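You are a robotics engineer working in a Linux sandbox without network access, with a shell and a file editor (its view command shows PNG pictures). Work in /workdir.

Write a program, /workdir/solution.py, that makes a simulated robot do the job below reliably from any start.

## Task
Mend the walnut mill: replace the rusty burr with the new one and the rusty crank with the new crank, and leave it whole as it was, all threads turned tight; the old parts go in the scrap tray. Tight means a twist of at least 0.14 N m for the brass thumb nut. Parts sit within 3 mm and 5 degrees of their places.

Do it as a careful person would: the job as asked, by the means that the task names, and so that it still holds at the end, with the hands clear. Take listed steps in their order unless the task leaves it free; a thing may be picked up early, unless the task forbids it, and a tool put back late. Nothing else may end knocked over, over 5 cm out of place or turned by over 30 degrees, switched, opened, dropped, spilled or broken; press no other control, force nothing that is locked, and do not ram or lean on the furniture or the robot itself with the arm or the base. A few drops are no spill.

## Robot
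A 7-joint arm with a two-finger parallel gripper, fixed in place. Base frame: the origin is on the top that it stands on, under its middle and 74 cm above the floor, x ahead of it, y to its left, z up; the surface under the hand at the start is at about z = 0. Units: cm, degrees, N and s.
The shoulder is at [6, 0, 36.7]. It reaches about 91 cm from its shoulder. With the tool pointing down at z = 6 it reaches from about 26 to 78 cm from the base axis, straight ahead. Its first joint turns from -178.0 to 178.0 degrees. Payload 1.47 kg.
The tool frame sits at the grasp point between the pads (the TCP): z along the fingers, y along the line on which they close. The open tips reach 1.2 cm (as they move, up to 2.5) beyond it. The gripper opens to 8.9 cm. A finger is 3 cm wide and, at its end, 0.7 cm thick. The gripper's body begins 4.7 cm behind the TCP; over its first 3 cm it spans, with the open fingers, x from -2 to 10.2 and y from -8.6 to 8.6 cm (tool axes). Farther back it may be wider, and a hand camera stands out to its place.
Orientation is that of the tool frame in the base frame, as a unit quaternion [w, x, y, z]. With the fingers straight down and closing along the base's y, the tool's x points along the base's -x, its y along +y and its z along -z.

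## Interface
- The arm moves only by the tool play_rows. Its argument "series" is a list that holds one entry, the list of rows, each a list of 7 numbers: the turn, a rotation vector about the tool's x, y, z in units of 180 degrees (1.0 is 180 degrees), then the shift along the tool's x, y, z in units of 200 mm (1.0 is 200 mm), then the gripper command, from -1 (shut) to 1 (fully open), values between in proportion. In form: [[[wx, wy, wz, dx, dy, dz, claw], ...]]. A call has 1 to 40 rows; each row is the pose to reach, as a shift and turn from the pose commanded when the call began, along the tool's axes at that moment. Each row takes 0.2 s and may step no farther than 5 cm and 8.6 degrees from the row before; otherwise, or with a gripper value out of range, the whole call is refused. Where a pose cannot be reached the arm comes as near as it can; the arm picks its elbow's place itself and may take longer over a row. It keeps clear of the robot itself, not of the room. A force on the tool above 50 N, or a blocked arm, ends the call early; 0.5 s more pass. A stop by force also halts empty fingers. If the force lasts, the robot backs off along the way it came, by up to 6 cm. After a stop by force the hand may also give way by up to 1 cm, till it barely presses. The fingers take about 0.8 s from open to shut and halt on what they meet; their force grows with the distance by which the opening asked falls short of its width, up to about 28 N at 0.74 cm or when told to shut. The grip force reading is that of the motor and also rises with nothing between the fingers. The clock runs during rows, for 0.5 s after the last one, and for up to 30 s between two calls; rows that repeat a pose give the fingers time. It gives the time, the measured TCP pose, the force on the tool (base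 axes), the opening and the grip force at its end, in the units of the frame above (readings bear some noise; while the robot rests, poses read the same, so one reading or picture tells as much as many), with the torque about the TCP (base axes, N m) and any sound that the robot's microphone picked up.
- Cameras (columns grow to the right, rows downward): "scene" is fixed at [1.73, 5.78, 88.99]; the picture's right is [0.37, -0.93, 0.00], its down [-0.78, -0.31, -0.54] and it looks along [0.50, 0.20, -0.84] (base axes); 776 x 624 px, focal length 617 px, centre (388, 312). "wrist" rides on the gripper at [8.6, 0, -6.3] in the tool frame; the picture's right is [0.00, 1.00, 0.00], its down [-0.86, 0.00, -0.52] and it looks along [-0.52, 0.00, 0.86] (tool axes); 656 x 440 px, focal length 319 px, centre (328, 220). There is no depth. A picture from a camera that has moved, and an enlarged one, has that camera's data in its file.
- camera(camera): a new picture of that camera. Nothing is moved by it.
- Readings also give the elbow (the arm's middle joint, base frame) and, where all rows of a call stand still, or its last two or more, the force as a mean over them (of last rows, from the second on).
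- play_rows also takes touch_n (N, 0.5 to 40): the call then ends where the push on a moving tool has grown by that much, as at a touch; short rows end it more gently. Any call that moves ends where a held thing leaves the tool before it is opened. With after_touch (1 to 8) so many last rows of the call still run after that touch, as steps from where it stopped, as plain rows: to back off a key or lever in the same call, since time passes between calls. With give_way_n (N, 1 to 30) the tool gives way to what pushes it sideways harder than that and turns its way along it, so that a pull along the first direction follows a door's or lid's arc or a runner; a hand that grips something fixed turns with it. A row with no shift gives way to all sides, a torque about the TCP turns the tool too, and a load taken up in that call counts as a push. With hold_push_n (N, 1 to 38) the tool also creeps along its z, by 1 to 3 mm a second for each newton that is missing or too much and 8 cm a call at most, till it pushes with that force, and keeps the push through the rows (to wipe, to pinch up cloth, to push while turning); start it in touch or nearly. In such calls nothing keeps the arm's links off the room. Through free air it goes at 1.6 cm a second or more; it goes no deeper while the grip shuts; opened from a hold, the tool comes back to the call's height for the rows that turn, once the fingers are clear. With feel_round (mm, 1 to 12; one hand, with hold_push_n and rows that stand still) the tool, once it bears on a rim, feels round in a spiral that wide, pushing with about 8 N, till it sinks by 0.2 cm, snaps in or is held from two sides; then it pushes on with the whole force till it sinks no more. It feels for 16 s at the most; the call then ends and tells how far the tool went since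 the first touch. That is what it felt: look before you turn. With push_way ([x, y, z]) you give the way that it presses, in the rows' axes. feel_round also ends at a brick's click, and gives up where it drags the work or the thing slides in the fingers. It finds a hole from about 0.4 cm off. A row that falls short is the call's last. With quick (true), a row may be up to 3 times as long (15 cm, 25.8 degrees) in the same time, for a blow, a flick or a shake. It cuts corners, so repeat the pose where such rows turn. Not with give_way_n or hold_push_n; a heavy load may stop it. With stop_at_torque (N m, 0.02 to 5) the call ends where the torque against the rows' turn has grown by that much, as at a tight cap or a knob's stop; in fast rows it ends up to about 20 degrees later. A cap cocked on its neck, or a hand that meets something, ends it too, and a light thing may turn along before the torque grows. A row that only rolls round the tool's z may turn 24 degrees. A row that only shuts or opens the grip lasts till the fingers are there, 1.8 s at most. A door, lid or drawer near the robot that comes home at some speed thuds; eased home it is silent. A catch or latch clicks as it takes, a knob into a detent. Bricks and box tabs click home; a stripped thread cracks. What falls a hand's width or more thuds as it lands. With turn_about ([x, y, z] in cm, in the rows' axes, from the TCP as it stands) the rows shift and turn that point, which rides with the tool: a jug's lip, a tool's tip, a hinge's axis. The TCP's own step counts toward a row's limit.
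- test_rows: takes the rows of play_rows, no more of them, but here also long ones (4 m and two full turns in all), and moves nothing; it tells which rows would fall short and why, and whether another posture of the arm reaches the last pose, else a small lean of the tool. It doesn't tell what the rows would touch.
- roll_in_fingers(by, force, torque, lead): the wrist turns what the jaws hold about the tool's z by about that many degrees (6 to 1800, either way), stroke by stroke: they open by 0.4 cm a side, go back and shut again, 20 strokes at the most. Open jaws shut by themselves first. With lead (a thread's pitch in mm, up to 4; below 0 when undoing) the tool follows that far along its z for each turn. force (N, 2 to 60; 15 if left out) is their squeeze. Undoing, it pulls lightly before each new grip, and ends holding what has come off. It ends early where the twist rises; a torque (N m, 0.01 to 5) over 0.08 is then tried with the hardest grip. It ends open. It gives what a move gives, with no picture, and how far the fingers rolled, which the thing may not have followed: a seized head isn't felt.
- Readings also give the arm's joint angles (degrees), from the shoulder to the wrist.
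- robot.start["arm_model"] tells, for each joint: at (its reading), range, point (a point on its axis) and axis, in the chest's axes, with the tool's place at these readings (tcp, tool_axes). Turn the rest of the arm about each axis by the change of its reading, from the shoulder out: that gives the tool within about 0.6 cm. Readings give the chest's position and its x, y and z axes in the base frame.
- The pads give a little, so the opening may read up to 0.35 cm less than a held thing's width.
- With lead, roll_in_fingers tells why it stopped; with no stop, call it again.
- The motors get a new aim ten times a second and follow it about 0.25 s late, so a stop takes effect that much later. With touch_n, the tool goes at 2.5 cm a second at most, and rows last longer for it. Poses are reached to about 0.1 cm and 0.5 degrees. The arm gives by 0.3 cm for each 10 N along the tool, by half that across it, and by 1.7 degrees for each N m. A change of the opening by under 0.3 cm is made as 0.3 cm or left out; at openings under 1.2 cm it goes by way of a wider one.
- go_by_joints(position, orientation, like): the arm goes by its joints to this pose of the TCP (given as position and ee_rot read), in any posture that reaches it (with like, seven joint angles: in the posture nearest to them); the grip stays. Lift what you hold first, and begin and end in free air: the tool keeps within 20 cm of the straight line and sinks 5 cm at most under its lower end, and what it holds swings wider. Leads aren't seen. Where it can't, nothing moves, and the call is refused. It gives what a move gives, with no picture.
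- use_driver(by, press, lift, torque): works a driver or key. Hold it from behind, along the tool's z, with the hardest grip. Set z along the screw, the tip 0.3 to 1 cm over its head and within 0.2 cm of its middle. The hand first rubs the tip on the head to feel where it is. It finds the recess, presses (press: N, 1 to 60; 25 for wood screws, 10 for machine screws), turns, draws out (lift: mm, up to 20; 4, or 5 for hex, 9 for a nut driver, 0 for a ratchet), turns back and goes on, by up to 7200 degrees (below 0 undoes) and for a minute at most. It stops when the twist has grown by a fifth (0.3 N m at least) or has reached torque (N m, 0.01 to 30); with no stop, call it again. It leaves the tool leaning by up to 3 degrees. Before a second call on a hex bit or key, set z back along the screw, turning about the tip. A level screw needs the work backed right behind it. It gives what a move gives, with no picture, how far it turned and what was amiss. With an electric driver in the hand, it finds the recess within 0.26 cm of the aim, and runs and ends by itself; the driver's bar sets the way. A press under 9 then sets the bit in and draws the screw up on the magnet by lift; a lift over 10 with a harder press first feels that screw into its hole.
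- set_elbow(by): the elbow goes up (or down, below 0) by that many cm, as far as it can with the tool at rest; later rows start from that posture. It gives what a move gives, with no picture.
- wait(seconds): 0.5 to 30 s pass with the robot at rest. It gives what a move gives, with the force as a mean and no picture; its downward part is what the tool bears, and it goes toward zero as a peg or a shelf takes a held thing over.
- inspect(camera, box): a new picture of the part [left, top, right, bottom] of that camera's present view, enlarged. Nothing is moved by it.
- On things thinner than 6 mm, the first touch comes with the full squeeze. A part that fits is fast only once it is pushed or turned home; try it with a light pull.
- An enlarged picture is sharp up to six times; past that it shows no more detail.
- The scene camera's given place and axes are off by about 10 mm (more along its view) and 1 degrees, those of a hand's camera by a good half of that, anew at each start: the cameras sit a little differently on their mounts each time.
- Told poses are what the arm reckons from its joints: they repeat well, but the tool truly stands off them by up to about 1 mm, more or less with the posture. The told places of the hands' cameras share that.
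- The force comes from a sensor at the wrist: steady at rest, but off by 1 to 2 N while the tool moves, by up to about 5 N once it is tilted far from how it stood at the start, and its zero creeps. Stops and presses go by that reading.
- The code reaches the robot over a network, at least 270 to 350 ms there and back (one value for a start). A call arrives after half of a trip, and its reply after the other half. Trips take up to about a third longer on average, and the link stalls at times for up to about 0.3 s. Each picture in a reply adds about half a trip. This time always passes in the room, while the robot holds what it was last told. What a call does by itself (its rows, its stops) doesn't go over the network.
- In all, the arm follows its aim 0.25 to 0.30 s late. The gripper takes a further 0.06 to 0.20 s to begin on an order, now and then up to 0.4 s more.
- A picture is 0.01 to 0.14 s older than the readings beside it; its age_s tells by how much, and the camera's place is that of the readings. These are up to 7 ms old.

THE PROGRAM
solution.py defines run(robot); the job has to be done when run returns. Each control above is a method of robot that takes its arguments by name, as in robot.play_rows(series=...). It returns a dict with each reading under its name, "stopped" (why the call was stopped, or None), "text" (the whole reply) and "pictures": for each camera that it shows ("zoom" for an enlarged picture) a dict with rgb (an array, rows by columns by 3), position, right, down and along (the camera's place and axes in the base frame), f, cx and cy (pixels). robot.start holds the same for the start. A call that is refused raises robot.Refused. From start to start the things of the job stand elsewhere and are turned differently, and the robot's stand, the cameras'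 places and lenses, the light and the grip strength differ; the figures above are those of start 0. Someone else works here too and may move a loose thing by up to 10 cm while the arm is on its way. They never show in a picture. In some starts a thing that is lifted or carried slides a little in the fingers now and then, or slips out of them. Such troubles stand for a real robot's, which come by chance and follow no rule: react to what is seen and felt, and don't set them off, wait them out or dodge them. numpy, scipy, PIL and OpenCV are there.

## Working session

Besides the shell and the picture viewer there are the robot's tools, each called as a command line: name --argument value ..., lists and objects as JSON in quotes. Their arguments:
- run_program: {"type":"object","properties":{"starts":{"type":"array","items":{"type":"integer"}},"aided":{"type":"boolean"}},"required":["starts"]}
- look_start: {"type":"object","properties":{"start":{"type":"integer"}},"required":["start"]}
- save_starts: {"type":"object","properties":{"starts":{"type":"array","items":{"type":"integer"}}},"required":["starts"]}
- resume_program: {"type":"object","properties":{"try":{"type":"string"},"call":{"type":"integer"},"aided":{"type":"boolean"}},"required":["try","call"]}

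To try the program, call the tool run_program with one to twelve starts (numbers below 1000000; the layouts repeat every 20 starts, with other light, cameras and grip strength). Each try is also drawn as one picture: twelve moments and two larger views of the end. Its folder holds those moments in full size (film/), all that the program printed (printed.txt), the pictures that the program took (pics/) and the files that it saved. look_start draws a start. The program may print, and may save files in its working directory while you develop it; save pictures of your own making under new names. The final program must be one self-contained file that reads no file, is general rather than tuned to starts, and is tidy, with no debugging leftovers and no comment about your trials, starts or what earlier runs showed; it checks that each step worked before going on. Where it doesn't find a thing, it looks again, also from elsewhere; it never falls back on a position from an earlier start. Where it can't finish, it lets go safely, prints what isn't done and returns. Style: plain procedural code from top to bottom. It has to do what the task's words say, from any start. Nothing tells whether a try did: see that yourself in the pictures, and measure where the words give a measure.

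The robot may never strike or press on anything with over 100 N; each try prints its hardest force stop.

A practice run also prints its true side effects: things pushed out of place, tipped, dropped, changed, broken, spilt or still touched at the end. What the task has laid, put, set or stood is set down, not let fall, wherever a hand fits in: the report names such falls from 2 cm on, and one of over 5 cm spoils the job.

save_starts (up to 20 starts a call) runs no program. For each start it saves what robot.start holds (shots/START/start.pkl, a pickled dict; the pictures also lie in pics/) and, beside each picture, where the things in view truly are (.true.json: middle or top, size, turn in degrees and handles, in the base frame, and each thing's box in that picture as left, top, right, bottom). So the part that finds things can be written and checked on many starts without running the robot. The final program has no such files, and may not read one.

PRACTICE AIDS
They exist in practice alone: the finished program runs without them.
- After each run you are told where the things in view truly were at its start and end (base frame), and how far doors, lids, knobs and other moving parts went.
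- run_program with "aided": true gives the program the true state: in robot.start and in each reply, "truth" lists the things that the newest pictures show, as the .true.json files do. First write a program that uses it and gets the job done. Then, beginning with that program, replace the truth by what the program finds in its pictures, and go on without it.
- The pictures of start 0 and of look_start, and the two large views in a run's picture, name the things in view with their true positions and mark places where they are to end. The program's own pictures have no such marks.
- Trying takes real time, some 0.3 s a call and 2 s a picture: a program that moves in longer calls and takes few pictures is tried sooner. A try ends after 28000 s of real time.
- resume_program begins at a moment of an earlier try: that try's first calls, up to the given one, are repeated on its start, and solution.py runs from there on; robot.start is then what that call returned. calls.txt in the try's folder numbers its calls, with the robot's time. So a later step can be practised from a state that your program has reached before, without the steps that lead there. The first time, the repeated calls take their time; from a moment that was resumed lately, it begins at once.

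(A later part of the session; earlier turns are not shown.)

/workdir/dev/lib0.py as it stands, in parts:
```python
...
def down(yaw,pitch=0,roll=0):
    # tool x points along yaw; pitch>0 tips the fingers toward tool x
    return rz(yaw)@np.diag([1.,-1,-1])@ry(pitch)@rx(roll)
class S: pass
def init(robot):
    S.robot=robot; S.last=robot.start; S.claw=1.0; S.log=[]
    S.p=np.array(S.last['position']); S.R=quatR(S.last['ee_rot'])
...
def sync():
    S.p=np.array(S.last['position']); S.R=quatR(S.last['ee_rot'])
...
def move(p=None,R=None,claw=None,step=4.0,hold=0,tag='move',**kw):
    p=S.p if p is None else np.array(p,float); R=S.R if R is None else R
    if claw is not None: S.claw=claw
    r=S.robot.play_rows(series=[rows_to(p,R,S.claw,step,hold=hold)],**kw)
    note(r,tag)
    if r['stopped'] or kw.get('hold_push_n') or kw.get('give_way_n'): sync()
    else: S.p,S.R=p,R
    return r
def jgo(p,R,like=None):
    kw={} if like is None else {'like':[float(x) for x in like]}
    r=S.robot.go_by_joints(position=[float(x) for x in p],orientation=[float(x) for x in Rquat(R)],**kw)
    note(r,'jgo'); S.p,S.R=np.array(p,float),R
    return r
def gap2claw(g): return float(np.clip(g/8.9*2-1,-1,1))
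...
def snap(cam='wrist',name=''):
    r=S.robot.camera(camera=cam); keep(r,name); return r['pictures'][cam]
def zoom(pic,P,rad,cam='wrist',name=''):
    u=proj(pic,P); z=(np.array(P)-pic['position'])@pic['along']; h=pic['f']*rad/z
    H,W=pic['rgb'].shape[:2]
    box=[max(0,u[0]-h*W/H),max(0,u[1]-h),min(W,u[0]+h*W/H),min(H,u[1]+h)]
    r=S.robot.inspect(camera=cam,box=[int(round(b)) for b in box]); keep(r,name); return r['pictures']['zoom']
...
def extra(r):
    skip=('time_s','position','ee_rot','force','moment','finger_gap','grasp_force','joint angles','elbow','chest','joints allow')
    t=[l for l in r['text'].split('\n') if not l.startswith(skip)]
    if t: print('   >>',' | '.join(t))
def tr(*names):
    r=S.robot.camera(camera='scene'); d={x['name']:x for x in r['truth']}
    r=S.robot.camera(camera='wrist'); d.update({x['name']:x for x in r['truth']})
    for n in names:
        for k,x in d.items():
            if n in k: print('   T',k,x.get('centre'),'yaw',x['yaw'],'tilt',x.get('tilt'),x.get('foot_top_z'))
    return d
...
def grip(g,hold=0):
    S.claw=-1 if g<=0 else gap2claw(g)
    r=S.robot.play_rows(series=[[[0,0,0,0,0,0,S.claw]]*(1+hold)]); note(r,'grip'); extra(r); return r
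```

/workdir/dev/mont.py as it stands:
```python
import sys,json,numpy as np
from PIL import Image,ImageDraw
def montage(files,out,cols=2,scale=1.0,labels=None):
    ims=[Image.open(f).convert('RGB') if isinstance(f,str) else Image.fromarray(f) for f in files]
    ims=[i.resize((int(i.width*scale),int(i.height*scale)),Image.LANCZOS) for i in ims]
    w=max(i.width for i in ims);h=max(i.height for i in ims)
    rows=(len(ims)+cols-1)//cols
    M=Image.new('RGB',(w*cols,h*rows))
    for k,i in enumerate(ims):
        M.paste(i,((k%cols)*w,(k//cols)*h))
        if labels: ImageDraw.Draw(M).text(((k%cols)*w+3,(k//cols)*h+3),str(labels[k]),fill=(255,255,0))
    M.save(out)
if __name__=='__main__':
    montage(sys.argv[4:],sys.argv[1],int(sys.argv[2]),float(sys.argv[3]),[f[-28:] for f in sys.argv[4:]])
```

View /workdir/dev/m0.png

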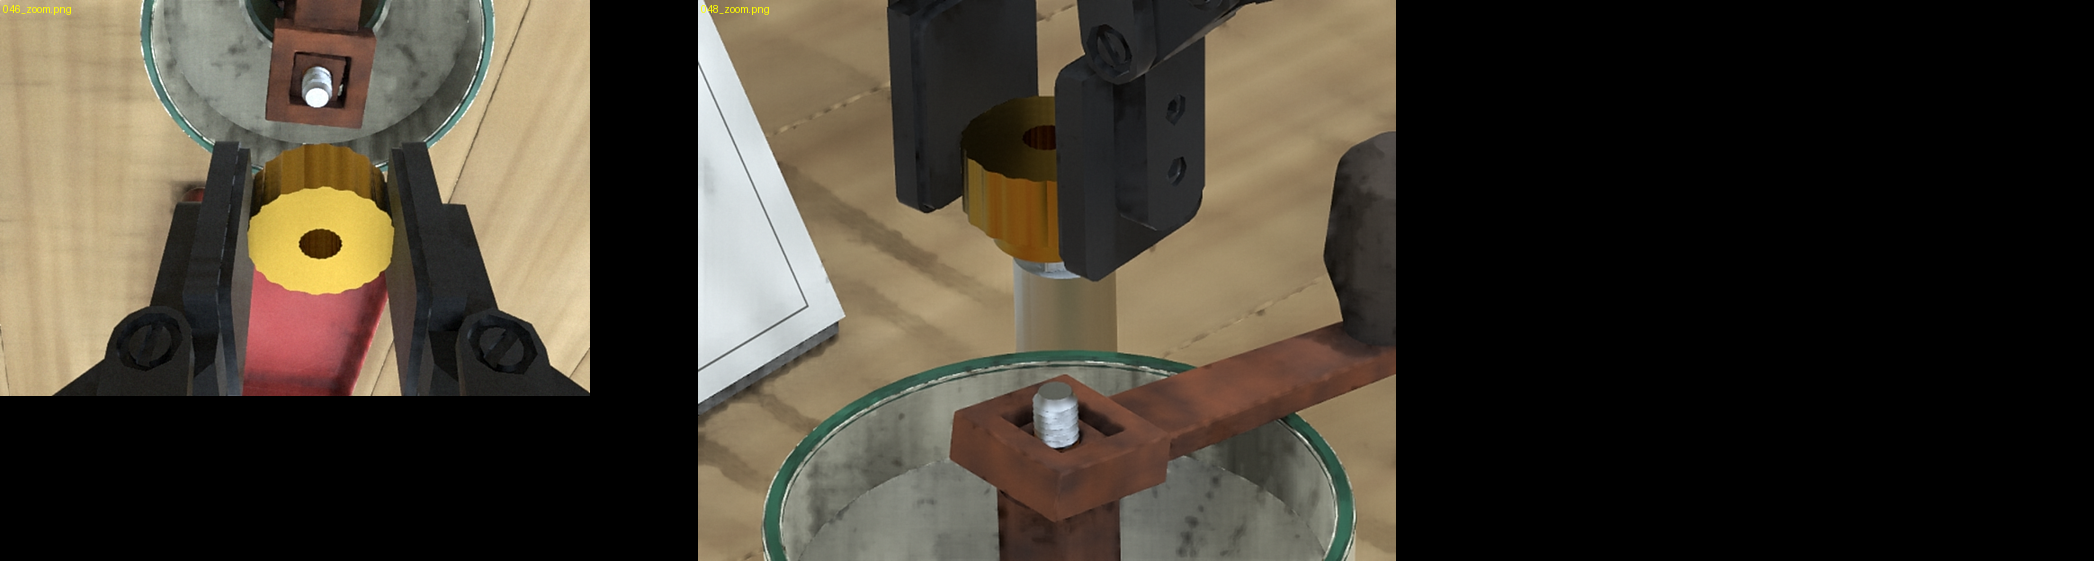

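```bash
cd /workdir; tail -8 runs/006*/calls.txt | head -3; cat > dev/e1.py <<'E'
def run(robot):
    init(robot); S.claw=-1
    m=np.array([43.83,26.87,0]); Z=np.array([0,0,1.])
    move(m+24*Z)
    jgo([30,38,22],down(45),[55,0,0,120,0,60,0])
    move([30,38,4.0])
    extra(move([30,38,2.0],touch_n=3))
    grip(4.2)
    move([30,38,24])
    tr('nut')
    move(m+24*Z,down(45))
    move(m+15.6*Z,touch_n=4)
    grip(0)
    tr('rusty')
    extra(move(m+18.5*Z,touch_n=8))
    tr('rusty')
    pic=snap(); zoom(pic,m+14*Z,3)
    move(m+22*Z)
    tr('rusty')
    move(R=down(-30))
    move([55,37,22],down(-45))
    move([61,40,10],down(-45))
    extra(move([61,40,2],touch_n=3))
    tr('rusty')
    pic=snap('scene'); zoom(pic,S.p-[0,0,2],8,'scene')
    grip(4.2)
    move(S.p+20*Z)
    tr('rusty')
    move(m+22*Z,down(45),claw=gap2claw(3.6))
    pic=snap(); zoom(pic,m+14*Z,2.5)
    move(m+14.2*Z,touch_n=4)
    grip(0)
    extra(move(m+15.2*Z,touch_n=6))
    tr('rusty','hopper')
    if not S.last['stopped']:
        extra(move(m+26*Z,touch_n=6))
        tr('rusty','hopper')
    pic=snap('scene'); zoom(pic,m+15*Z,10,'scene')
    pic=snap()
E
cat dev/lib0.py dev/e1.py > solution.py
```

```text
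31 207.1 s camera
32 208.8 s play_rows
33 209.1 s camera
```

resume_program --try "006_start15" --call 32 --aided true

```text
start 15: the program ran to its end; ended at 280 s after 47 calls; force stops 0; side effects: wm burr old is still touched; picture: runs/007_start15/film.png
truly, at the start (base frame, cm): new burr middle [45.2, 10.0, 4.4], turned 116.0 degrees; enamel hopper middle [43.8, 26.9, 9.8], turned -135.0 degrees; new crank middle [32.6, 18.7, 2.3], turned -41.0 degrees; brass thumb nut middle [43.8, 26.9, 15.3], turned -135.0 degrees; rusty burr middle [43.8, 26.9, 9.9], turned -135.0 degrees; rusty crank middle [40.9, 24.0, 15.5], turned -135.0 degrees; scrap top [61.5, 47.4, 0.4], turned -135.0 degrees
truly, at the end (base frame, cm): new burr middle [45.2, 10.0, 4.4], turned 116.0 degrees; enamel hopper middle [43.8, 26.9, 9.8], turned -135.0 degrees; new crank middle [32.6, 18.7, 2.3], turned -41.0 degrees; brass thumb nut middle [30.0, 38.0, 1.0], turned -60.0 degrees; rusty burr middle [43.8, 26.9, 21.7], turned -135.0 degrees; rusty crank middle [58.1, 42.4, 2.7], turned 140.0 degrees; scrap top [61.5, 47.4, 0.4], turned -135.0 degrees; leaflet middle [71.6, 12.1, 13.3], turned -127.0 degrees; scrap tray middle [61.5, 47.4, 1.4], turned -135.0 degrees
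lt 10 [18.4, 24.6]
move t 242.8 p [43.87, 26.91, 22.06] yaw -30.1 F [0.5, -0.2, -1.0] M [0.02, 0.01, 0.02] gap 2.81 28.0 q [45, 7, -10, 127, 2, 46, 64] 
move t 244.5 p [55.0, 36.97, 22.05] yaw -45.0 F [0.5, -0.1, -0.2] M [-0.01, 0.01, 0.02] gap 2.81 27.8 q [49, 34, -15, 88, 9, 59, 77] 
move t 246.4 p [61.0, 39.94, 9.99] yaw -45.0 F [0.3, -0.1, -1.2] M [-0.02, 0.01, 0.04] gap 2.81 27.6 q [43, 59, -12, 66, 12, 56, 76] 
move t 250.0 p [61.05, 39.93, 4.03] yaw -45.0 F [0.3, -0.3, -0.5] M [0.01, 0.0, 0.03] gap 2.81 27.7 q [42, 66, -11, 63, 12, 52, 75] stopped in row 2: the force on the tool changed by as much as was asked; the commanded pose now lies on the row's line, as far along as the tool got
   >> stopped in row 2: the force on the tool changed by as much as was asked; the commanded pose now lies on the row's line, as far along as the tool got
   T rusty burr [43.8, 26.9, 9.9] yaw -135.0 tilt 0 [5.5, 14.2]
   T rusty crank [58.1, 43.0, 3.6] yaw 135.0 tilt 8 [0.5, 6.6]
grip t 253.8 p [61.05, 39.92, 4.05] yaw -45.0 F [0.0, -0.5, 0.6] M [0.07, -0.01, 0.02] gap 4.15 0.0 q [42, 66, -11, 63, 12, 52, 75] 
   >> mean force: [0.07, -0.43, 0.29]
move t 256.4 p [61.04, 39.93, 23.99] yaw -45.0 F [0.6, -0.4, 0.4] M [0.06, 0.08, 0.02] gap 4.15 0.1 q [43, 49, -12, 60, 10, 72, 77] 
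   T rusty burr [43.8, 26.9, 9.9] yaw -135.0 tilt 0 [5.5, 14.2]
   T rusty crank [58.1, 42.4, 2.7] yaw 140.0 tilt 0 [0.4, 4.9]
move t 260.9 p [43.77, 26.87, 21.89] yaw 45.0 F [0.7, -0.2, 0.4] M [0.04, 0.07, 0.02] gap 3.55 0.0 q [35, 7, 0, 127, 0, 45, -10] 
move t 267.0 p [43.78, 26.93, 14.19] yaw 44.9 F [0.6, 0.0, 0.5] M [0.0, 0.07, 0.03] gap 3.55 0.1 q [35, 17, 0, 130, 0, 33, -10] 
grip t 268.5 p [43.8, 26.9, 14.19] yaw 44.8 F [1.5, -1.2, 0.6] M [-0.01, 0.04, 0.02] gap 2.08 28.0 q [35, 17, 0, 130, 0, 33, -10] 
   >> mean force: [0.92, -0.56, 0.64]
move t 269.9 p [43.79, 26.86, 15.16] yaw 44.9 F [1.3, -0.6, -2.7] M [0.02, -0.01, 0.02] gap 2.08 27.7 q [35, 15, 1, 130, 0, 35, -10] 
   T rusty burr [43.8, 26.9, 10.8] yaw -135.0 tilt 0 [6.5, 15.2]
   T rusty crank [58.1, 42.4, 2.7] yaw 140.0 tilt 0 [0.4, 4.9]
   T enamel hopper [43.8, 26.9, 9.8] yaw -135.0 tilt 0 [7.0, 12.6]
move t 276.5 p [43.78, 26.89, 26.04] yaw 44.9 F [0.4, 0.0, -2.6] M [-0.01, 0.05, 0.02] gap 2.08 27.9 q [34, 3, 1, 125, 0, 52, -10] 
   T rusty burr [43.8, 26.9, 21.7] yaw -135.0 tilt 1 [17.3, 26.0]
   T rusty crank [58.1, 42.4, 2.7] yaw 140.0 tilt 0 [0.4, 4.9]
   T enamel hopper [43.8, 26.9, 9.8] yaw -135.0 tilt 0 [7.0, 12.6]
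```

```bash
cd /workdir; cd runs/007*/pics; python3 /workdir/dev/mont.py /workdir/dev/m0.png 3 0.8 $(ls *zoom.png) $(ls *wrist.png | tail -1)
```

```text
(no output)
```

View /workdir/dev/m0.png

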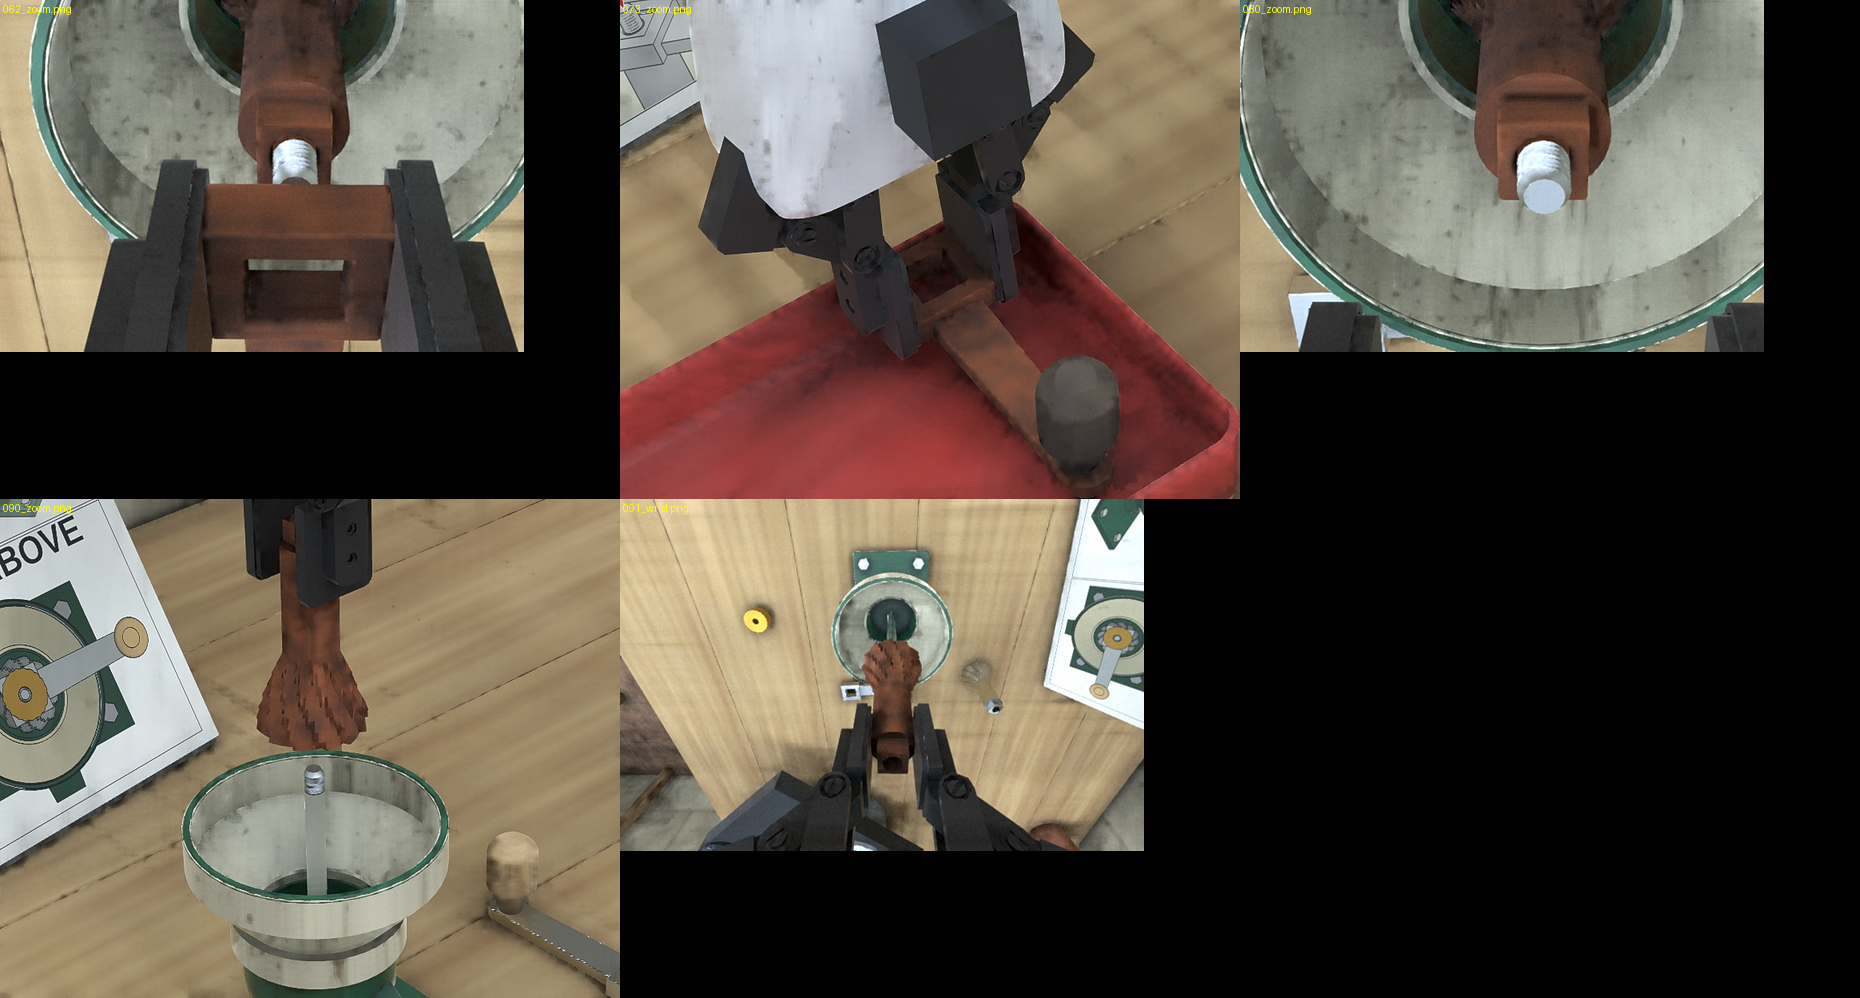

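```bash
cd /workdir; tail -8 runs/007*/calls.txt | head -4; cat > dev/e1.py <<'E'
def run(robot):
    init(robot); S.claw=-1
    m=np.array([43.81,26.89,0]); Z=np.array([0,0,1.])
    move(m+28*Z)
    move([61.5,47.4,26])
    move([61.5,47.4,10.5])
    extra(move([61.5,47.4,8],touch_n=3))
    grip(4.2)
    move([61.5,47.4,24])
    move(m+28*Z)
    pic=snap(); zoom(pic,m+15*Z,1.5)
    b=np.array([45.2,10,0])
    move(b+15*Z,down(26))
    pic=snap(); zoom(pic,b+8*Z,2.5); zoom(pic,b+2*Z,4)
    move(b+8.7*Z,touch_n=4)
    grip(0)
    tr('burr')
    pic=snap(); zoom(pic,b+8*Z,2.5)
    move(b+27*Z)
    move(m+26*Z+[0.15,0,0],down(45))
    tr('new burr')
    pic=snap(); zoom(pic,m+16*Z,4)
    extra(move(S.p-4*Z,touch_n=4))
    tr('new burr')
    pic=snap('scene'); zoom(pic,m+17*Z,6,'scene')
E
cat dev/lib0.py dev/e1.py > solution.py
```

```text
72 270.2 s camera
73 270.8 s camera
74 276.5 s play_rows
75 276.9 s camera
```

resume_program --try "007_start15" --call 74 --aided true

```text
start 15: the program ran to its end; ended at 314 s after 30 calls; force stops 0; side effects: wm burr is still touched; picture: runs/008_start15/film.png
truly, at the start (base frame, cm): new burr middle [45.2, 10.0, 4.4], turned 116.0 degrees; enamel hopper middle [43.8, 26.9, 9.8], turned -135.0 degrees; new crank middle [32.6, 18.7, 2.3], turned -41.0 degrees; brass thumb nut middle [43.8, 26.9, 15.3], turned -135.0 degrees; rusty burr middle [43.8, 26.9, 9.9], turned -135.0 degrees; rusty crank middle [40.9, 24.0, 15.5], turned -135.0 degrees; scrap top [61.5, 47.4, 0.4], turned -135.0 degrees
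truly, at the end (base frame, cm): new burr middle [44.4, 27.4, 20.7], turned 139.0 degrees; enamel hopper middle [43.8, 26.9, 9.8], turned -135.0 degrees; new crank middle [32.6, 18.7, 2.3], turned -41.0 degrees; brass thumb nut middle [30.0, 38.0, 1.0], turned -60.0 degrees; rusty burr middle [60.1, 45.9, 4.8], turned -135.0 degrees; rusty crank middle [58.5, 42.5, 2.7], turned 135.0 degrees; scrap top [61.5, 47.4, 0.4], turned -135.0 degrees; leaflet middle [71.6, 12.1, 13.3], turned -127.0 degrees; scrap tray middle [61.5, 47.4, 1.4], turned -135.0 degrees
move t 274.7 p [43.8, 26.91, 27.97] yaw 44.9 F [0.7, -0.1, -2.9] M [0.03, 0.09, 0.02] gap 2.08 27.6 q [34, 2, 1, 123, 0, 55, -9] 
move t 277.7 p [60.08, 45.83, 26.04] yaw 44.9 F [0.5, -0.3, -2.4] M [0.05, 0.05, 0.02] gap 2.08 28.2 q [40, 70, 0, 18, 0, 92, -4] 
move t 280.5 p [60.08, 45.85, 10.63] yaw 44.9 F [0.6, -0.3, -2.3] M [0.05, 0.07, 0.02] gap 2.08 28.5 q [40, 67, 1, 49, -1, 64, -4] 
move t 282.2 p [60.1, 45.85, 9.71] yaw 44.9 F [0.7, -0.5, -1.4] M [0.05, 0.06, 0.02] gap 2.08 27.9 q [40, 68, 1, 48, -1, 64, -4] stopped in row 1: the force on the tool changed by as much as was asked; the commanded pose now lies on the row's line, as far along as the tool got
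   >> stopped in row 1: the force on the tool changed by as much as was asked; the commanded pose now lies on the row's line, as far along as the tool got
grip t 283.7 p [60.09, 45.85, 9.71] yaw 44.9 F [0.5, -0.2, 0.3] M [0.03, 0.07, 0.02] gap 4.15 0.1 q [40, 68, 1, 48, -1, 64, -4] 
   >> mean force: [0.51, -0.19, -0.04]
move t 285.2 p [60.89, 46.82, 19.1] yaw 44.9 F [0.6, -0.4, 0.0] M [0.04, 0.08, 0.04] gap 4.15 0.0 q [40, 75, 1, 20, -2, 84, -4] 
move t 288.1 p [43.14, 26.2, 23.19] yaw 44.9 F [0.5, -0.2, 0.2] M [0.04, 0.06, 0.02] gap 4.15 0.1 q [36, 4, -1, 129, 0, 47, -10] 
move t 291.4 p [44.49, 9.36, 10.16] yaw 25.8 F [0.5, 0.0, 0.4] M [-0.01, 0.06, 0.02] gap 4.15 0.0 q [23, 14, -8, 144, 6, 22, -16] 
move t 296.9 p [44.64, 9.43, 4.05] yaw 25.9 F [1.0, 0.1, 0.5] M [0.0, 0.07, 0.03] gap 4.15 0.0 q [20, 26, -4, 142, 9, 12, -19] stopped in row 2: the force on the tool changed by as much as was asked; the commanded pose now lies on the row's line, as far along as the tool got
grip t 298.5 p [44.55, 9.47, 4.22] yaw 25.9 F [-0.9, 0.6, 4.5] M [0.07, 0.04, 0.04] gap 3.31 28.2 q [20, 26, -4, 142, 9, 12, -19] 
   >> mean force: [-0.44, 0.45, 3.0]
   T new burr [45.3, 9.8, 4.4] yaw 116.0 tilt 0 [0.0, 8.7]
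   T rusty burr [60.1, 45.9, 4.8] yaw -135.0 tilt 0 [0.4, 9.1]
move t 303.0 p [45.03, 9.84, 26.98] yaw 25.8 F [0.4, 0.0, -2.9] M [-0.02, 0.05, 0.03] gap 2.21 27.7 q [23, -9, -9, 136, -2, 53, -10] 
move t 305.7 p [43.76, 26.75, 25.91] yaw 45.0 F [0.5, 0.0, -2.6] M [-0.02, 0.08, 0.03] gap 2.21 27.9 q [33, 3, 2, 125, 0, 52, -10] 
   T new burr [44.4, 27.4, 24.6] yaw 139.0 tilt 0 [20.3, 29.0]
move t 311.3 p [43.75, 26.78, 21.94] yaw 45.0 F [0.4, 0.0, -2.8] M [-0.03, 0.07, 0.02] gap 2.21 27.8 q [33, 7, 2, 127, 0, 46, -10] 
   T new burr [44.4, 27.4, 20.7] yaw 139.0 tilt 0 [16.3, 25.0]
```

```bash
cd /workdir; cd runs/008*/pics; python3 /workdir/dev/mont.py /workdir/dev/m0.png 3 0.8 $(ls *zoom.png)
```

```text
(no output)
```

View /workdir/dev/m0.png

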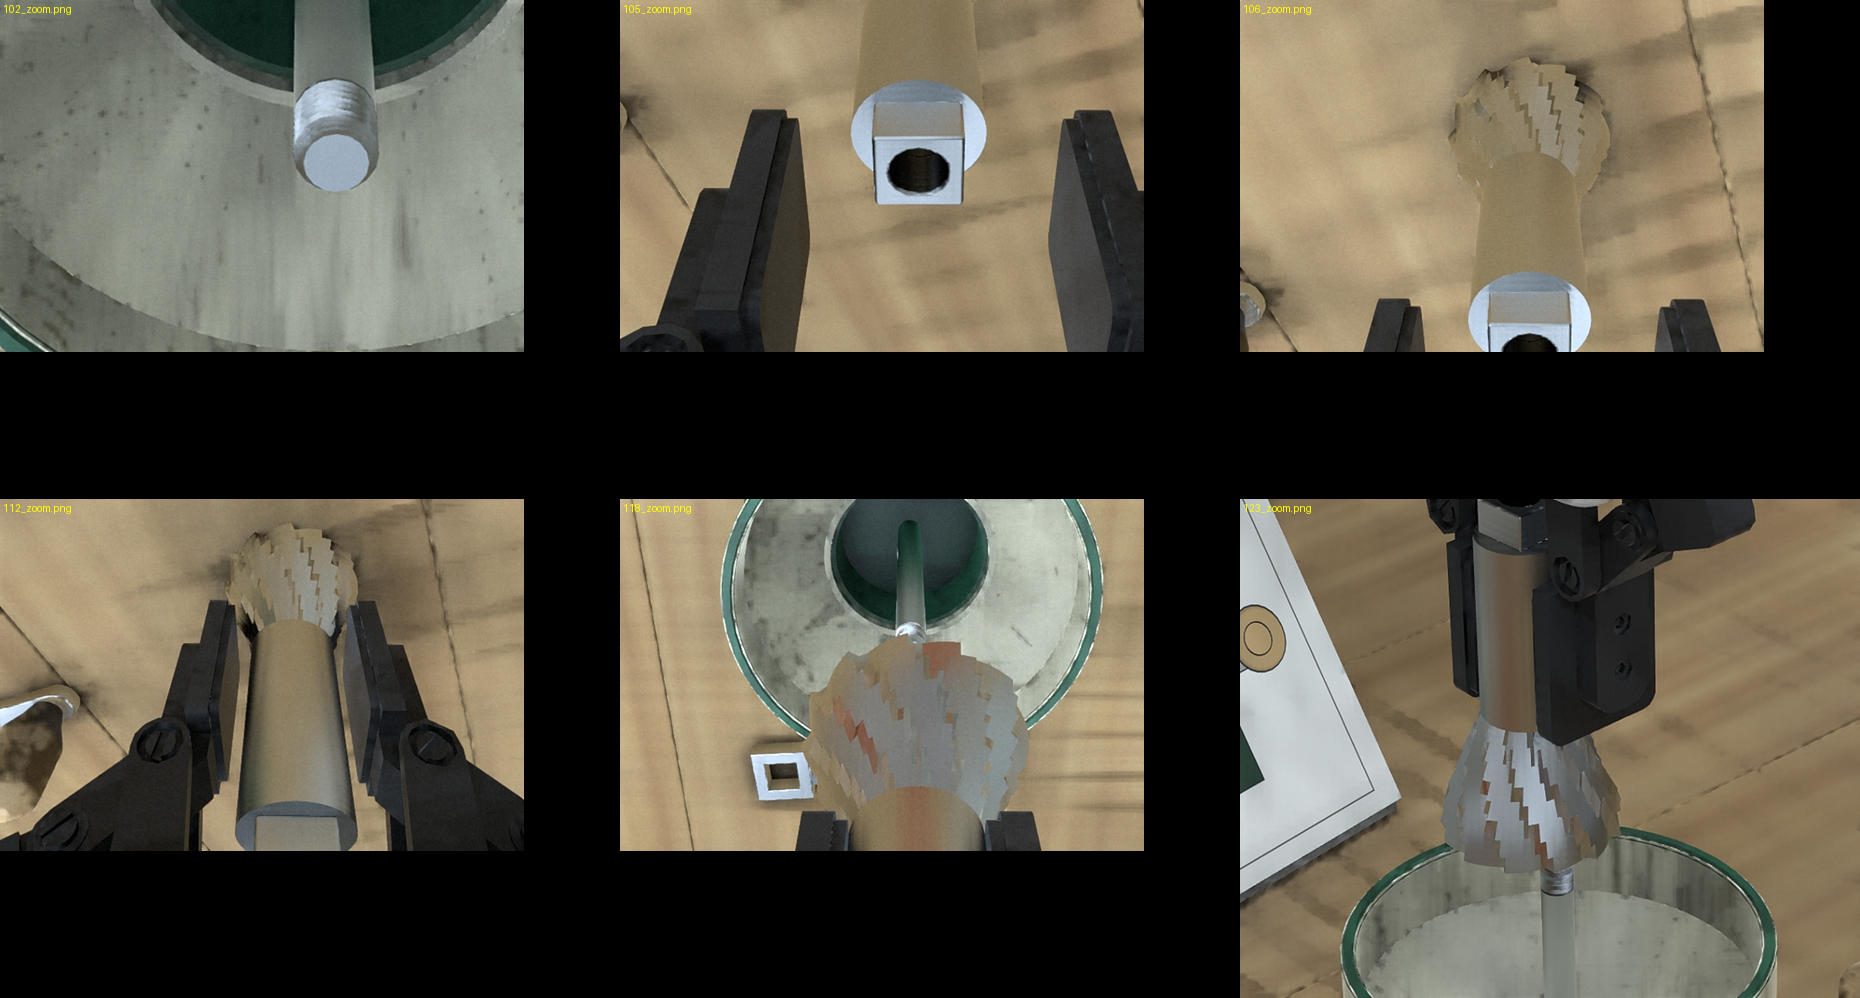

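```bash
cd /workdir; cat runs/008*/calls.txt | sed -n 74,84p; cat > dev/kin.py <<'E'
import pickle,numpy as np,glob
from scipy.spatial.transform import Rotation as Rot
np.set_printoptions(precision=2,suppress=True,linewidth=160)
def fk(am,q,chest=np.array([0,0,36.7])):
    R=np.eye(3);t=np.zeros(3);P=[];A=[]
    for p,a,d in zip(am['point'],am['axis'],np.radians(np.array(q)-am['at'])):
        p=np.array(p);a=np.array(a)/np.linalg.norm(a)
        P.append(R@p+t+chest);A.append(R@a)
        r=Rot.from_rotvec(a*d).as_matrix(); t=R@(p-r@p)+t; R=R@r
    return R@np.array(am['tcp'])+t+chest,R@np.array(am['tool_axes']).T,np.array(P),np.array(A)
if __name__=='__main__':
    d=pickle.load(open('shots/15/start.pkl','rb'));am=d['arm_model']
    print(fk(am,np.zeros(7)))
    for f in sorted(glob.glob('runs/00[378]*/log.pkl')):
        for n,r in pickle.load(open(f,'rb')):
            if 'wrist' in r['pictures']:
                p,R,_,_=fk(am,r['joint angles']);q=r['ee_rot'];Rm=Rot.from_quat([*q[1:],q[0]]).as_matrix()
                c=r['pictures']['wrist'];Rc=np.array([c['right'],c['down'],c['along']]).T
                print(p-r['position'],Rot.from_matrix(R.T@Rm).as_rotvec(degrees=True),Rm.T@(c['position']-r['position']),np.round(Rm.T@Rc[:,2],4).tolist())
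    for s in (0,1,4,9):
        am=pickle.load(open(f'shots/{s}/start.pkl','rb'))['arm_model'];print(fk(am,np.zeros(7))[0],am['range'])
E
python3 dev/kin.py
```

```text
74 273.6 s play_rows
75 274.7 s play_rows
76 277.7 s play_rows
77 280.5 s play_rows
78 282.2 s play_rows
79 283.7 s play_rows
80 285.2 s play_rows
81 288.1 s play_rows
82 288.5 s camera
83 289.0 s inspect
84 291.4 s play_rows
(array([ -4.09,   0.01, 124.94]), array([[-1.,  0.,  0.],
       [-0., -1.,  0.],
       [ 0.,  0.,  1.]]), array([[  6.  ,   0.  ,  36.7 ],
       [  6.  ,   0.  ,  36.7 ],
       [  6.  ,  -0.  ,  66.  ],
       [ 11.25,  -0.  ,  66.01],
       [  3.51,   0.  , 100.26],
       [  3.51,   0.  , 100.26],
       [ -4.09,   0.01, 109.96]]), array([[ 0.,  0.,  1.],
       [-0.,  1.,  0.],
       [-0., -0.,  1.],
       [-0.,  1., -0.],
       [ 0.,  0.,  1.],
       [-0.,  1., -0.],
       [ 0.,  0.,  1.]]))Traceback (most recent call last):
  File "/workdir/dev/kin.py", line 17, in <module>
    p,R,_,_=fk(am,r['joint angles']);q=r['ee_rot'];Rm=Rot.from_quat([*q[1:],q[0]]).as_matrix()
                  ~^^^^^^^^^^^^^^^^
KeyError: 'joint angles'
```

```bash
cd /workdir; python3 - <<'E'
import pickle,glob,re,numpy as np,sys
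sys.path.insert(0,'dev')
from kin import *
L=pickle.load(open(glob.glob('runs/008*/log.pkl')[0],'rb'))
print(L[0][1].keys()); print(L[0][1]['text']); print(L[1][1]['text'])
for s in range(0,20,3):
    d=pickle.load(open(f'shots/{s}/start.pkl','rb'));am=d['arm_model']
    q=d['ee_rot'];Rm=Rot.from_quat([*q[1:],q[0]]).as_matrix();c=d['pictures']['wrist'];Rc=np.array([c['right'],c['down'],c['along']]).T
    Ra=np.array(am['tool_axes']).T
    print(fk(am,np.zeros(7))[0],Ra.T@(c['position']-d['position']),np.round(Ra.T@Rc,4).tolist(),c['f'])
E
```

```text
dict_keys(['stopped', 'text', 'taken', 'truth', 'pictures'])
taken
7.46 times; it has an f, cx and cy of its own
[ -4.1   -0.01 124.93] [ 8.56 -0.04 -6.26] [[-0.0001, -0.8556, -0.5178], [1.0, 0.0001, -0.0004], [0.0004, -0.5178, 0.8556]] 319.4
[ -4.1    0.   124.93] [ 8.6   0.06 -6.28] [[0.0017, -0.8562, -0.5168], [1.0, 0.0017, 0.0006], [0.0004, -0.5168, 0.8562]] 319.4
[ -4.1    0.01 124.93] [ 8.66 -0.02 -6.29] [[0.0001, -0.8564, -0.5162], [1.0, 0.0008, -0.0013], [0.0016, -0.5162, 0.8564]] 319.4
[ -4.1   -0.01 124.94] [ 8.59 -0.08 -6.24] [[0.0, -0.8548, -0.519], [1.0, -0.0002, 0.0002], [-0.0003, -0.519, 0.8548]] 319.4
[ -4.1   -0.   124.93] [ 8.64  0.02 -6.27] [[0.0009, -0.8559, -0.5172], [1.0, 0.0012, -0.0004], [0.001, -0.5172, 0.8559]] 319.4
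[ -4.09   0.01 124.94] [ 8.57  0.04 -6.26] [[-0.0012, -0.8565, -0.5162], [1.0, -0.0013, -0.0], [-0.0007, -0.5162, 0.8565]] 319.4
[ -4.1   -0.01 124.94] [ 8.54  0.06 -6.07] [[-0.0005, -0.8553, -0.5182], [1.0, 0.0001, -0.001], [0.0009, -0.5182, 0.8553]] 319.4
```

```bash
cd /workdir; python3 - <<'E'
s=open('dev/lib0.py').read()
s=s.replace("    if r['stopped'] or kw.get('hold_push_n') or kw.get('give_way_n'): sync()","    if r['stopped'] or kw.get('hold_push_n') or kw.get('give_way_n') or np.linalg.norm(p-r['position'])>0.6: sync()")
open('dev/lib0.py','w').write(s)
E
cat > dev/e1.py <<'E'
def run(robot):
    init(robot); S.claw=gap2claw(4.2)
    m=np.array([43.81,26.89,0]); Z=np.array([0,0,1.])
    move(S.p+12*Z)
    move(m+28*Z)
    b=np.array([45.2,10,0])
    move(b+22*Z,down(26))
    move(b+12*Z,down(26))
    pic=snap(name='burr12'); zoom(pic,b+8*Z,2.,name='burr12z')
    move(b+8.7*Z,touch_n=4)
    grip(0)
    tr('new burr')
    pic=snap(name='burrgrip'); zoom(pic,b+8*Z,2,name='burrgripz')
    move(b+27*Z)
    move(m+25*Z,down(45))
    tr('new burr')
    pic=snap(name='burrover'); zoom(pic,m+17*Z,3.5)
    for dx,dy in ((0.4,0),(0.3,0),(0.2,0),(-0.2,0),(-0.3,0),(0,0.2),(0,0.3),(0,-0.2),(0,-0.3)):
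        move(m+24.5*Z+[dx,dy,0],hold=1)
        print(dx,dy)
        move(m+23*Z+[dx,dy,0],touch_n=3,tag='  probe')
        move(S.p*[1,1,0]+24.5*Z)
    tr('new burr')
    move(m+24.5*Z,hold=1)
    move(m+15*Z,touch_n=4)
    extra(move(m+13.5*Z,touch_n=4))
    tr('new burr')
    grip(3.6)
    move(m+19*Z)
    tr('new burr')
    pic=snap(name='burrin'); zoom(pic,m+14*Z,2,name='burrinz')
E
cat dev/lib0.py dev/e1.py > solution.py
```

```text
(no output)
```

resume_program --try "008_start15" --call 79 --aided true

```text
start 15: the program ran to its end; ended at 357 s after 58 calls; force stops 0; side effects: none; picture: runs/009_start15/film.png
truly, at the start (base frame, cm): new burr middle [45.2, 10.0, 4.4], turned 116.0 degrees; enamel hopper middle [43.8, 26.9, 9.8], turned -135.0 degrees; new crank middle [32.6, 18.7, 2.3], turned -41.0 degrees; brass thumb nut middle [43.8, 26.9, 15.3], turned -135.0 degrees; rusty burr middle [43.8, 26.9, 9.9], turned -135.0 degrees; rusty crank middle [40.9, 24.0, 15.5], turned -135.0 degrees; scrap top [61.5, 47.4, 0.4], turned -135.0 degrees
truly, at the end (base frame, cm): new burr middle [43.8, 26.9, 9.9], turned 136.0 degrees; enamel hopper middle [43.8, 26.9, 9.8], turned -135.0 degrees; new crank middle [32.6, 18.7, 2.3], turned -41.0 degrees; brass thumb nut middle [30.0, 38.0, 1.0], turned -60.0 degrees; rusty burr middle [60.2, 45.9, 4.8], turned -135.0 degrees; rusty crank middle [58.5, 42.5, 2.7], turned 135.0 degrees; scrap top [61.5, 47.4, 0.4], turned -135.0 degrees; leaflet middle [71.6, 12.1, 13.3], turned -127.0 degrees; scrap tray middle [61.5, 47.4, 1.4], turned -135.0 degrees
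 45.0 F [0.0, -0.1, -3.0] M [0.01, 0.0, 0.03] gap 2.21 27.7 q [31, 5, 5, 125, 0, 50, -9] 
0 0.3
  probe t 332.8 p [43.9, 27.21, 23.77] yaw 45.0 F [0.6, 0.3, -2.5] M [-0.03, 0.05, 0.03] gap 2.21 27.8 q [31, 6, 5, 125, 0, 49, -9] stopped in row 1: the force on the tool changed by as much as was asked; the commanded pose now lies on the row's line, as far along as the tool got
move t 333.9 p [43.85, 27.21, 24.52] yaw 45.0 F [0.4, 0.3, -2.9] M [-0.05, 0.06, 0.03] gap 2.21 28.2 q [31, 5, 5, 125, 0, 50, -9] 
move t 335.2 p [43.73, 26.7, 24.51] yaw 45.0 F [0.4, 0.0, -2.7] M [-0.01, 0.06, 0.03] gap 2.21 28.0 q [30, 4, 5, 126, 0, 50, -10] 
0 -0.2
  probe t 336.7 p [43.73, 26.69, 23.02] yaw 45.0 F [0.6, 0.3, -3.0] M [-0.01, 0.04, 0.04] gap 2.21 27.8 q [30, 6, 5, 127, 0, 47, -10] 
move t 337.9 p [43.8, 26.69, 24.61] yaw 45.0 F [0.4, -0.2, -2.5] M [0.01, 0.04, 0.03] gap 2.21 27.8 q [30, 4, 5, 126, 0, 50, -10] 
move t 339.2 p [43.79, 26.58, 24.59] yaw 45.0 F [0.6, 0.0, -2.5] M [-0.02, 0.07, 0.03] gap 2.21 27.8 q [30, 4, 5, 126, 0, 50, -10] 
0 -0.3
  probe t 340.7 p [43.7, 26.61, 23.03] yaw 45.0 F [0.4, 0.1, -2.8] M [-0.01, 0.05, 0.03] gap 2.21 27.9 q [30, 6, 5, 127, 0, 47, -10] 
move t 341.8 p [43.78, 26.59, 24.56] yaw 45.0 F [0.1, 0.0, -2.9] M [-0.01, 0.02, 0.02] gap 2.21 28.2 q [30, 4, 5, 126, 0, 50, -10] 
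   T new burr [43.8, 26.7, 20.2] yaw 135.0 tilt 2 [15.8, 24.7]
move t 344.3 p [43.76, 26.9, 24.51] yaw 45.0 F [0.2, -0.2, -2.8] M [0.02, 0.03, 0.03] gap 2.21 27.8 q [30, 5, 5, 126, 0, 50, -9] 
move t 349.1 p [43.79, 26.87, 15.04] yaw 45.0 F [0.8, 0.3, -2.7] M [-0.06, 0.09, 0.03] gap 2.21 28.4 q [30, 16, 5, 130, -2, 35, -8] 
move t 350.8 p [43.82, 26.89, 14.11] yaw 45.0 F [0.1, -0.4, -2.6] M [0.05, 0.0, 0.03] gap 2.21 27.6 q [30, 17, 5, 130, -2, 33, -8] stopped in row 1: the force on the tool changed by as much as was asked; the commanded pose now lies on the row's line, as far along as the tool got
   >> stopped in row 1: the force on the tool changed by as much as was asked; the commanded pose now lies on the row's line, as far along as the tool got
   T new burr [43.8, 26.9, 9.9] yaw 136.0 tilt 0 [5.5, 14.2]
grip t 353.2 p [43.81, 26.88, 14.14] yaw 45.0 F [0.1, -0.1, 0.0] M [0.0, 0.0, 0.04] gap 3.55 0.3 q [30, 17, 5, 130, -2, 33, -8] 
   >> mean force: [0.05, -0.19, -0.61]
move t 354.5 p [43.73, 26.86, 18.96] yaw 45.0 F [0.1, 0.3, -0.4] M [-0.06, 0.01, 0.03] gap 3.55 0.1 q [30, 11, 6, 129, -1, 41, -9] 
   T new burr [43.8, 26.9, 9.9] yaw 136.0 tilt 0 [5.5, 14.2]
```

```bash
cd /workdir; grep -E 'probe|^-?0|   T' runs/009*/printed.txt | cut -c1-100; cd runs/009*/pics; python3 /workdir/dev/mont.py /workdir/dev/m0.png 4 0.7 $(ls *zoom.png)
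```

```text
   T new burr [45.2, 10.0, 4.4] yaw 117.0 tilt 0 [0.0, 8.7]
   T new burr [43.8, 26.9, 20.7] yaw 136.0 tilt 0 [16.4, 25.1]
0.4 0
  probe t 308.8 p [44.24, 26.94, 23.78] yaw 45.0 F [0.1, 0.2, -2.4] M [-0.01, -0.03, 0.03] gap 2.21 
0.3 0
  probe t 312.8 p [44.05, 26.86, 23.01] yaw 45.0 F [-0.2, 0.3, -2.7] M [0.07, 0.13, 0.02] gap 2.21 2
0.2 0
  probe t 316.7 p [43.99, 26.81, 23.04] yaw 45.0 F [0.2, -0.2, -2.5] M [0.07, 0.01, 0.02] gap 2.21 2
-0.2 0
  probe t 320.7 p [43.62, 26.85, 23.76] yaw 45.0 F [0.7, 0.1, -2.6] M [-0.02, 0.09, 0.03] gap 2.21 2
-0.3 0
  probe t 324.7 p [43.42, 26.82, 23.73] yaw 45.0 F [0.3, -0.1, -2.5] M [0.0, 0.04, 0.03] gap 2.21 28
0 0.2
  probe t 328.7 p [43.85, 27.08, 23.83] yaw 45.0 F [0.6, 0.1, -2.8] M [-0.01, 0.08, 0.03] gap 2.21 2
0 0.3
  probe t 332.8 p [43.9, 27.21, 23.77] yaw 45.0 F [0.6, 0.3, -2.5] M [-0.03, 0.05, 0.03] gap 2.21 27
0 -0.2
  probe t 336.7 p [43.73, 26.69, 23.02] yaw 45.0 F [0.6, 0.3, -3.0] M [-0.01, 0.04, 0.04] gap 2.21 2
0 -0.3
  probe t 340.7 p [43.7, 26.61, 23.03] yaw 45.0 F [0.4, 0.1, -2.8] M [-0.01, 0.05, 0.03] gap 2.21 27
   T new burr [43.8, 26.7, 20.2] yaw 135.0 tilt 2 [15.8, 24.7]
   T new burr [43.8, 26.9, 9.9] yaw 136.0 tilt 0 [5.5, 14.2]
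   T new burr [43.8, 26.9, 9.9] yaw 136.0 tilt 0 [5.5, 14.2]
```

View /workdir/dev/m0.png

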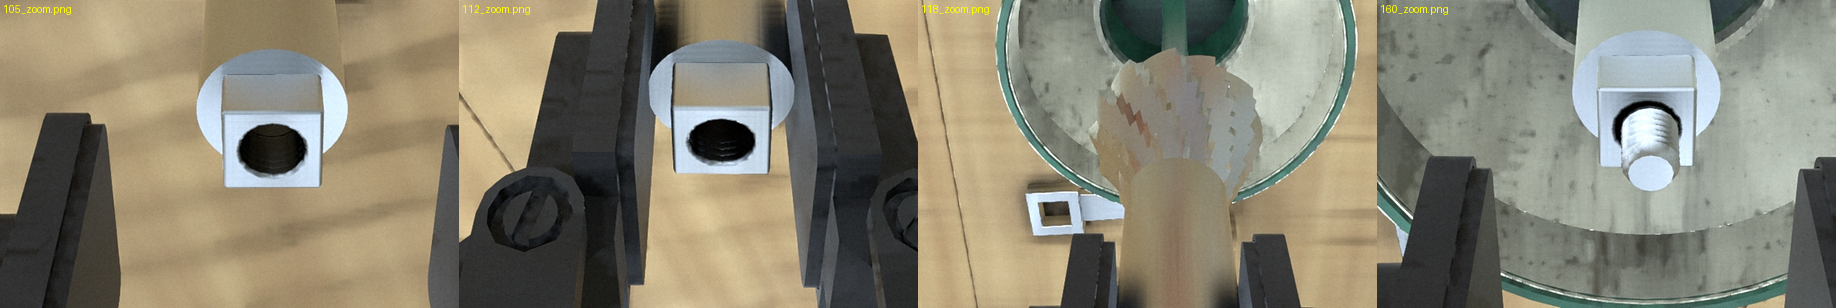

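```bash
cd /workdir; tail -1 runs/009*/calls.txt; cat > dev/e1.py <<'E'
def run(robot):
    r=robot.wait(seconds=0.5); robot.start=r
    init(robot); S.claw=gap2claw(4.2)
    m=np.array([43.80,26.88,0]); Z=np.array([0,0,1.])
    move(m+24*Z)
    h=np.array([29.54,21.36,0])
    move(h+24*Z,down(139))
    move(h+7*Z)
    pic=snap(name='crank7'); zoom(pic,h+1*Z,3.,name='crank7z')
    move(h+2.65*Z,touch_n=4)
    grip(0)
    tr('new crank')
    move(h+22*Z)
    pic=snap(name='crankgrip'); zoom(pic,S.p-2*Z,2.5,name='crankgripz')
    move(m+22*Z,down(45))
    move(m+18.5*Z)
    tr('new crank')
    extra(move(m+15*Z,touch_n=4))
    tr('new ')
    grip(4.2)
    tr('new ')
    move(m+20*Z)
    pic=snap(name='crankon'); zoom(pic,m+14*Z,2.5,name='crankonz')
    pic=snap('scene'); zoom(pic,m+14*Z,5,'scene')
    move(m+24*Z)
    n=np.array([30,38,0.])
    move(n+24*Z)
    move(n+7*Z)
    pic=snap(name='nut7'); zoom(pic,n+1.5*Z,2.5,name='nut7z')
    move(n+3.0*Z,touch_n=4)
    grip(0)
    move(n+22*Z)
    move(m+22*Z,down(35+120))
    move(m+19*Z)
    tr('nut')
    extra(move(m+17*Z,touch_n=4))
    tr('nut','new ')
    pic=snap('scene'); zoom(pic,m+14*Z,5,'scene')
E
cat dev/lib0.py dev/e1.py > solution.py
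```

```text
137 356.6 s inspect
```

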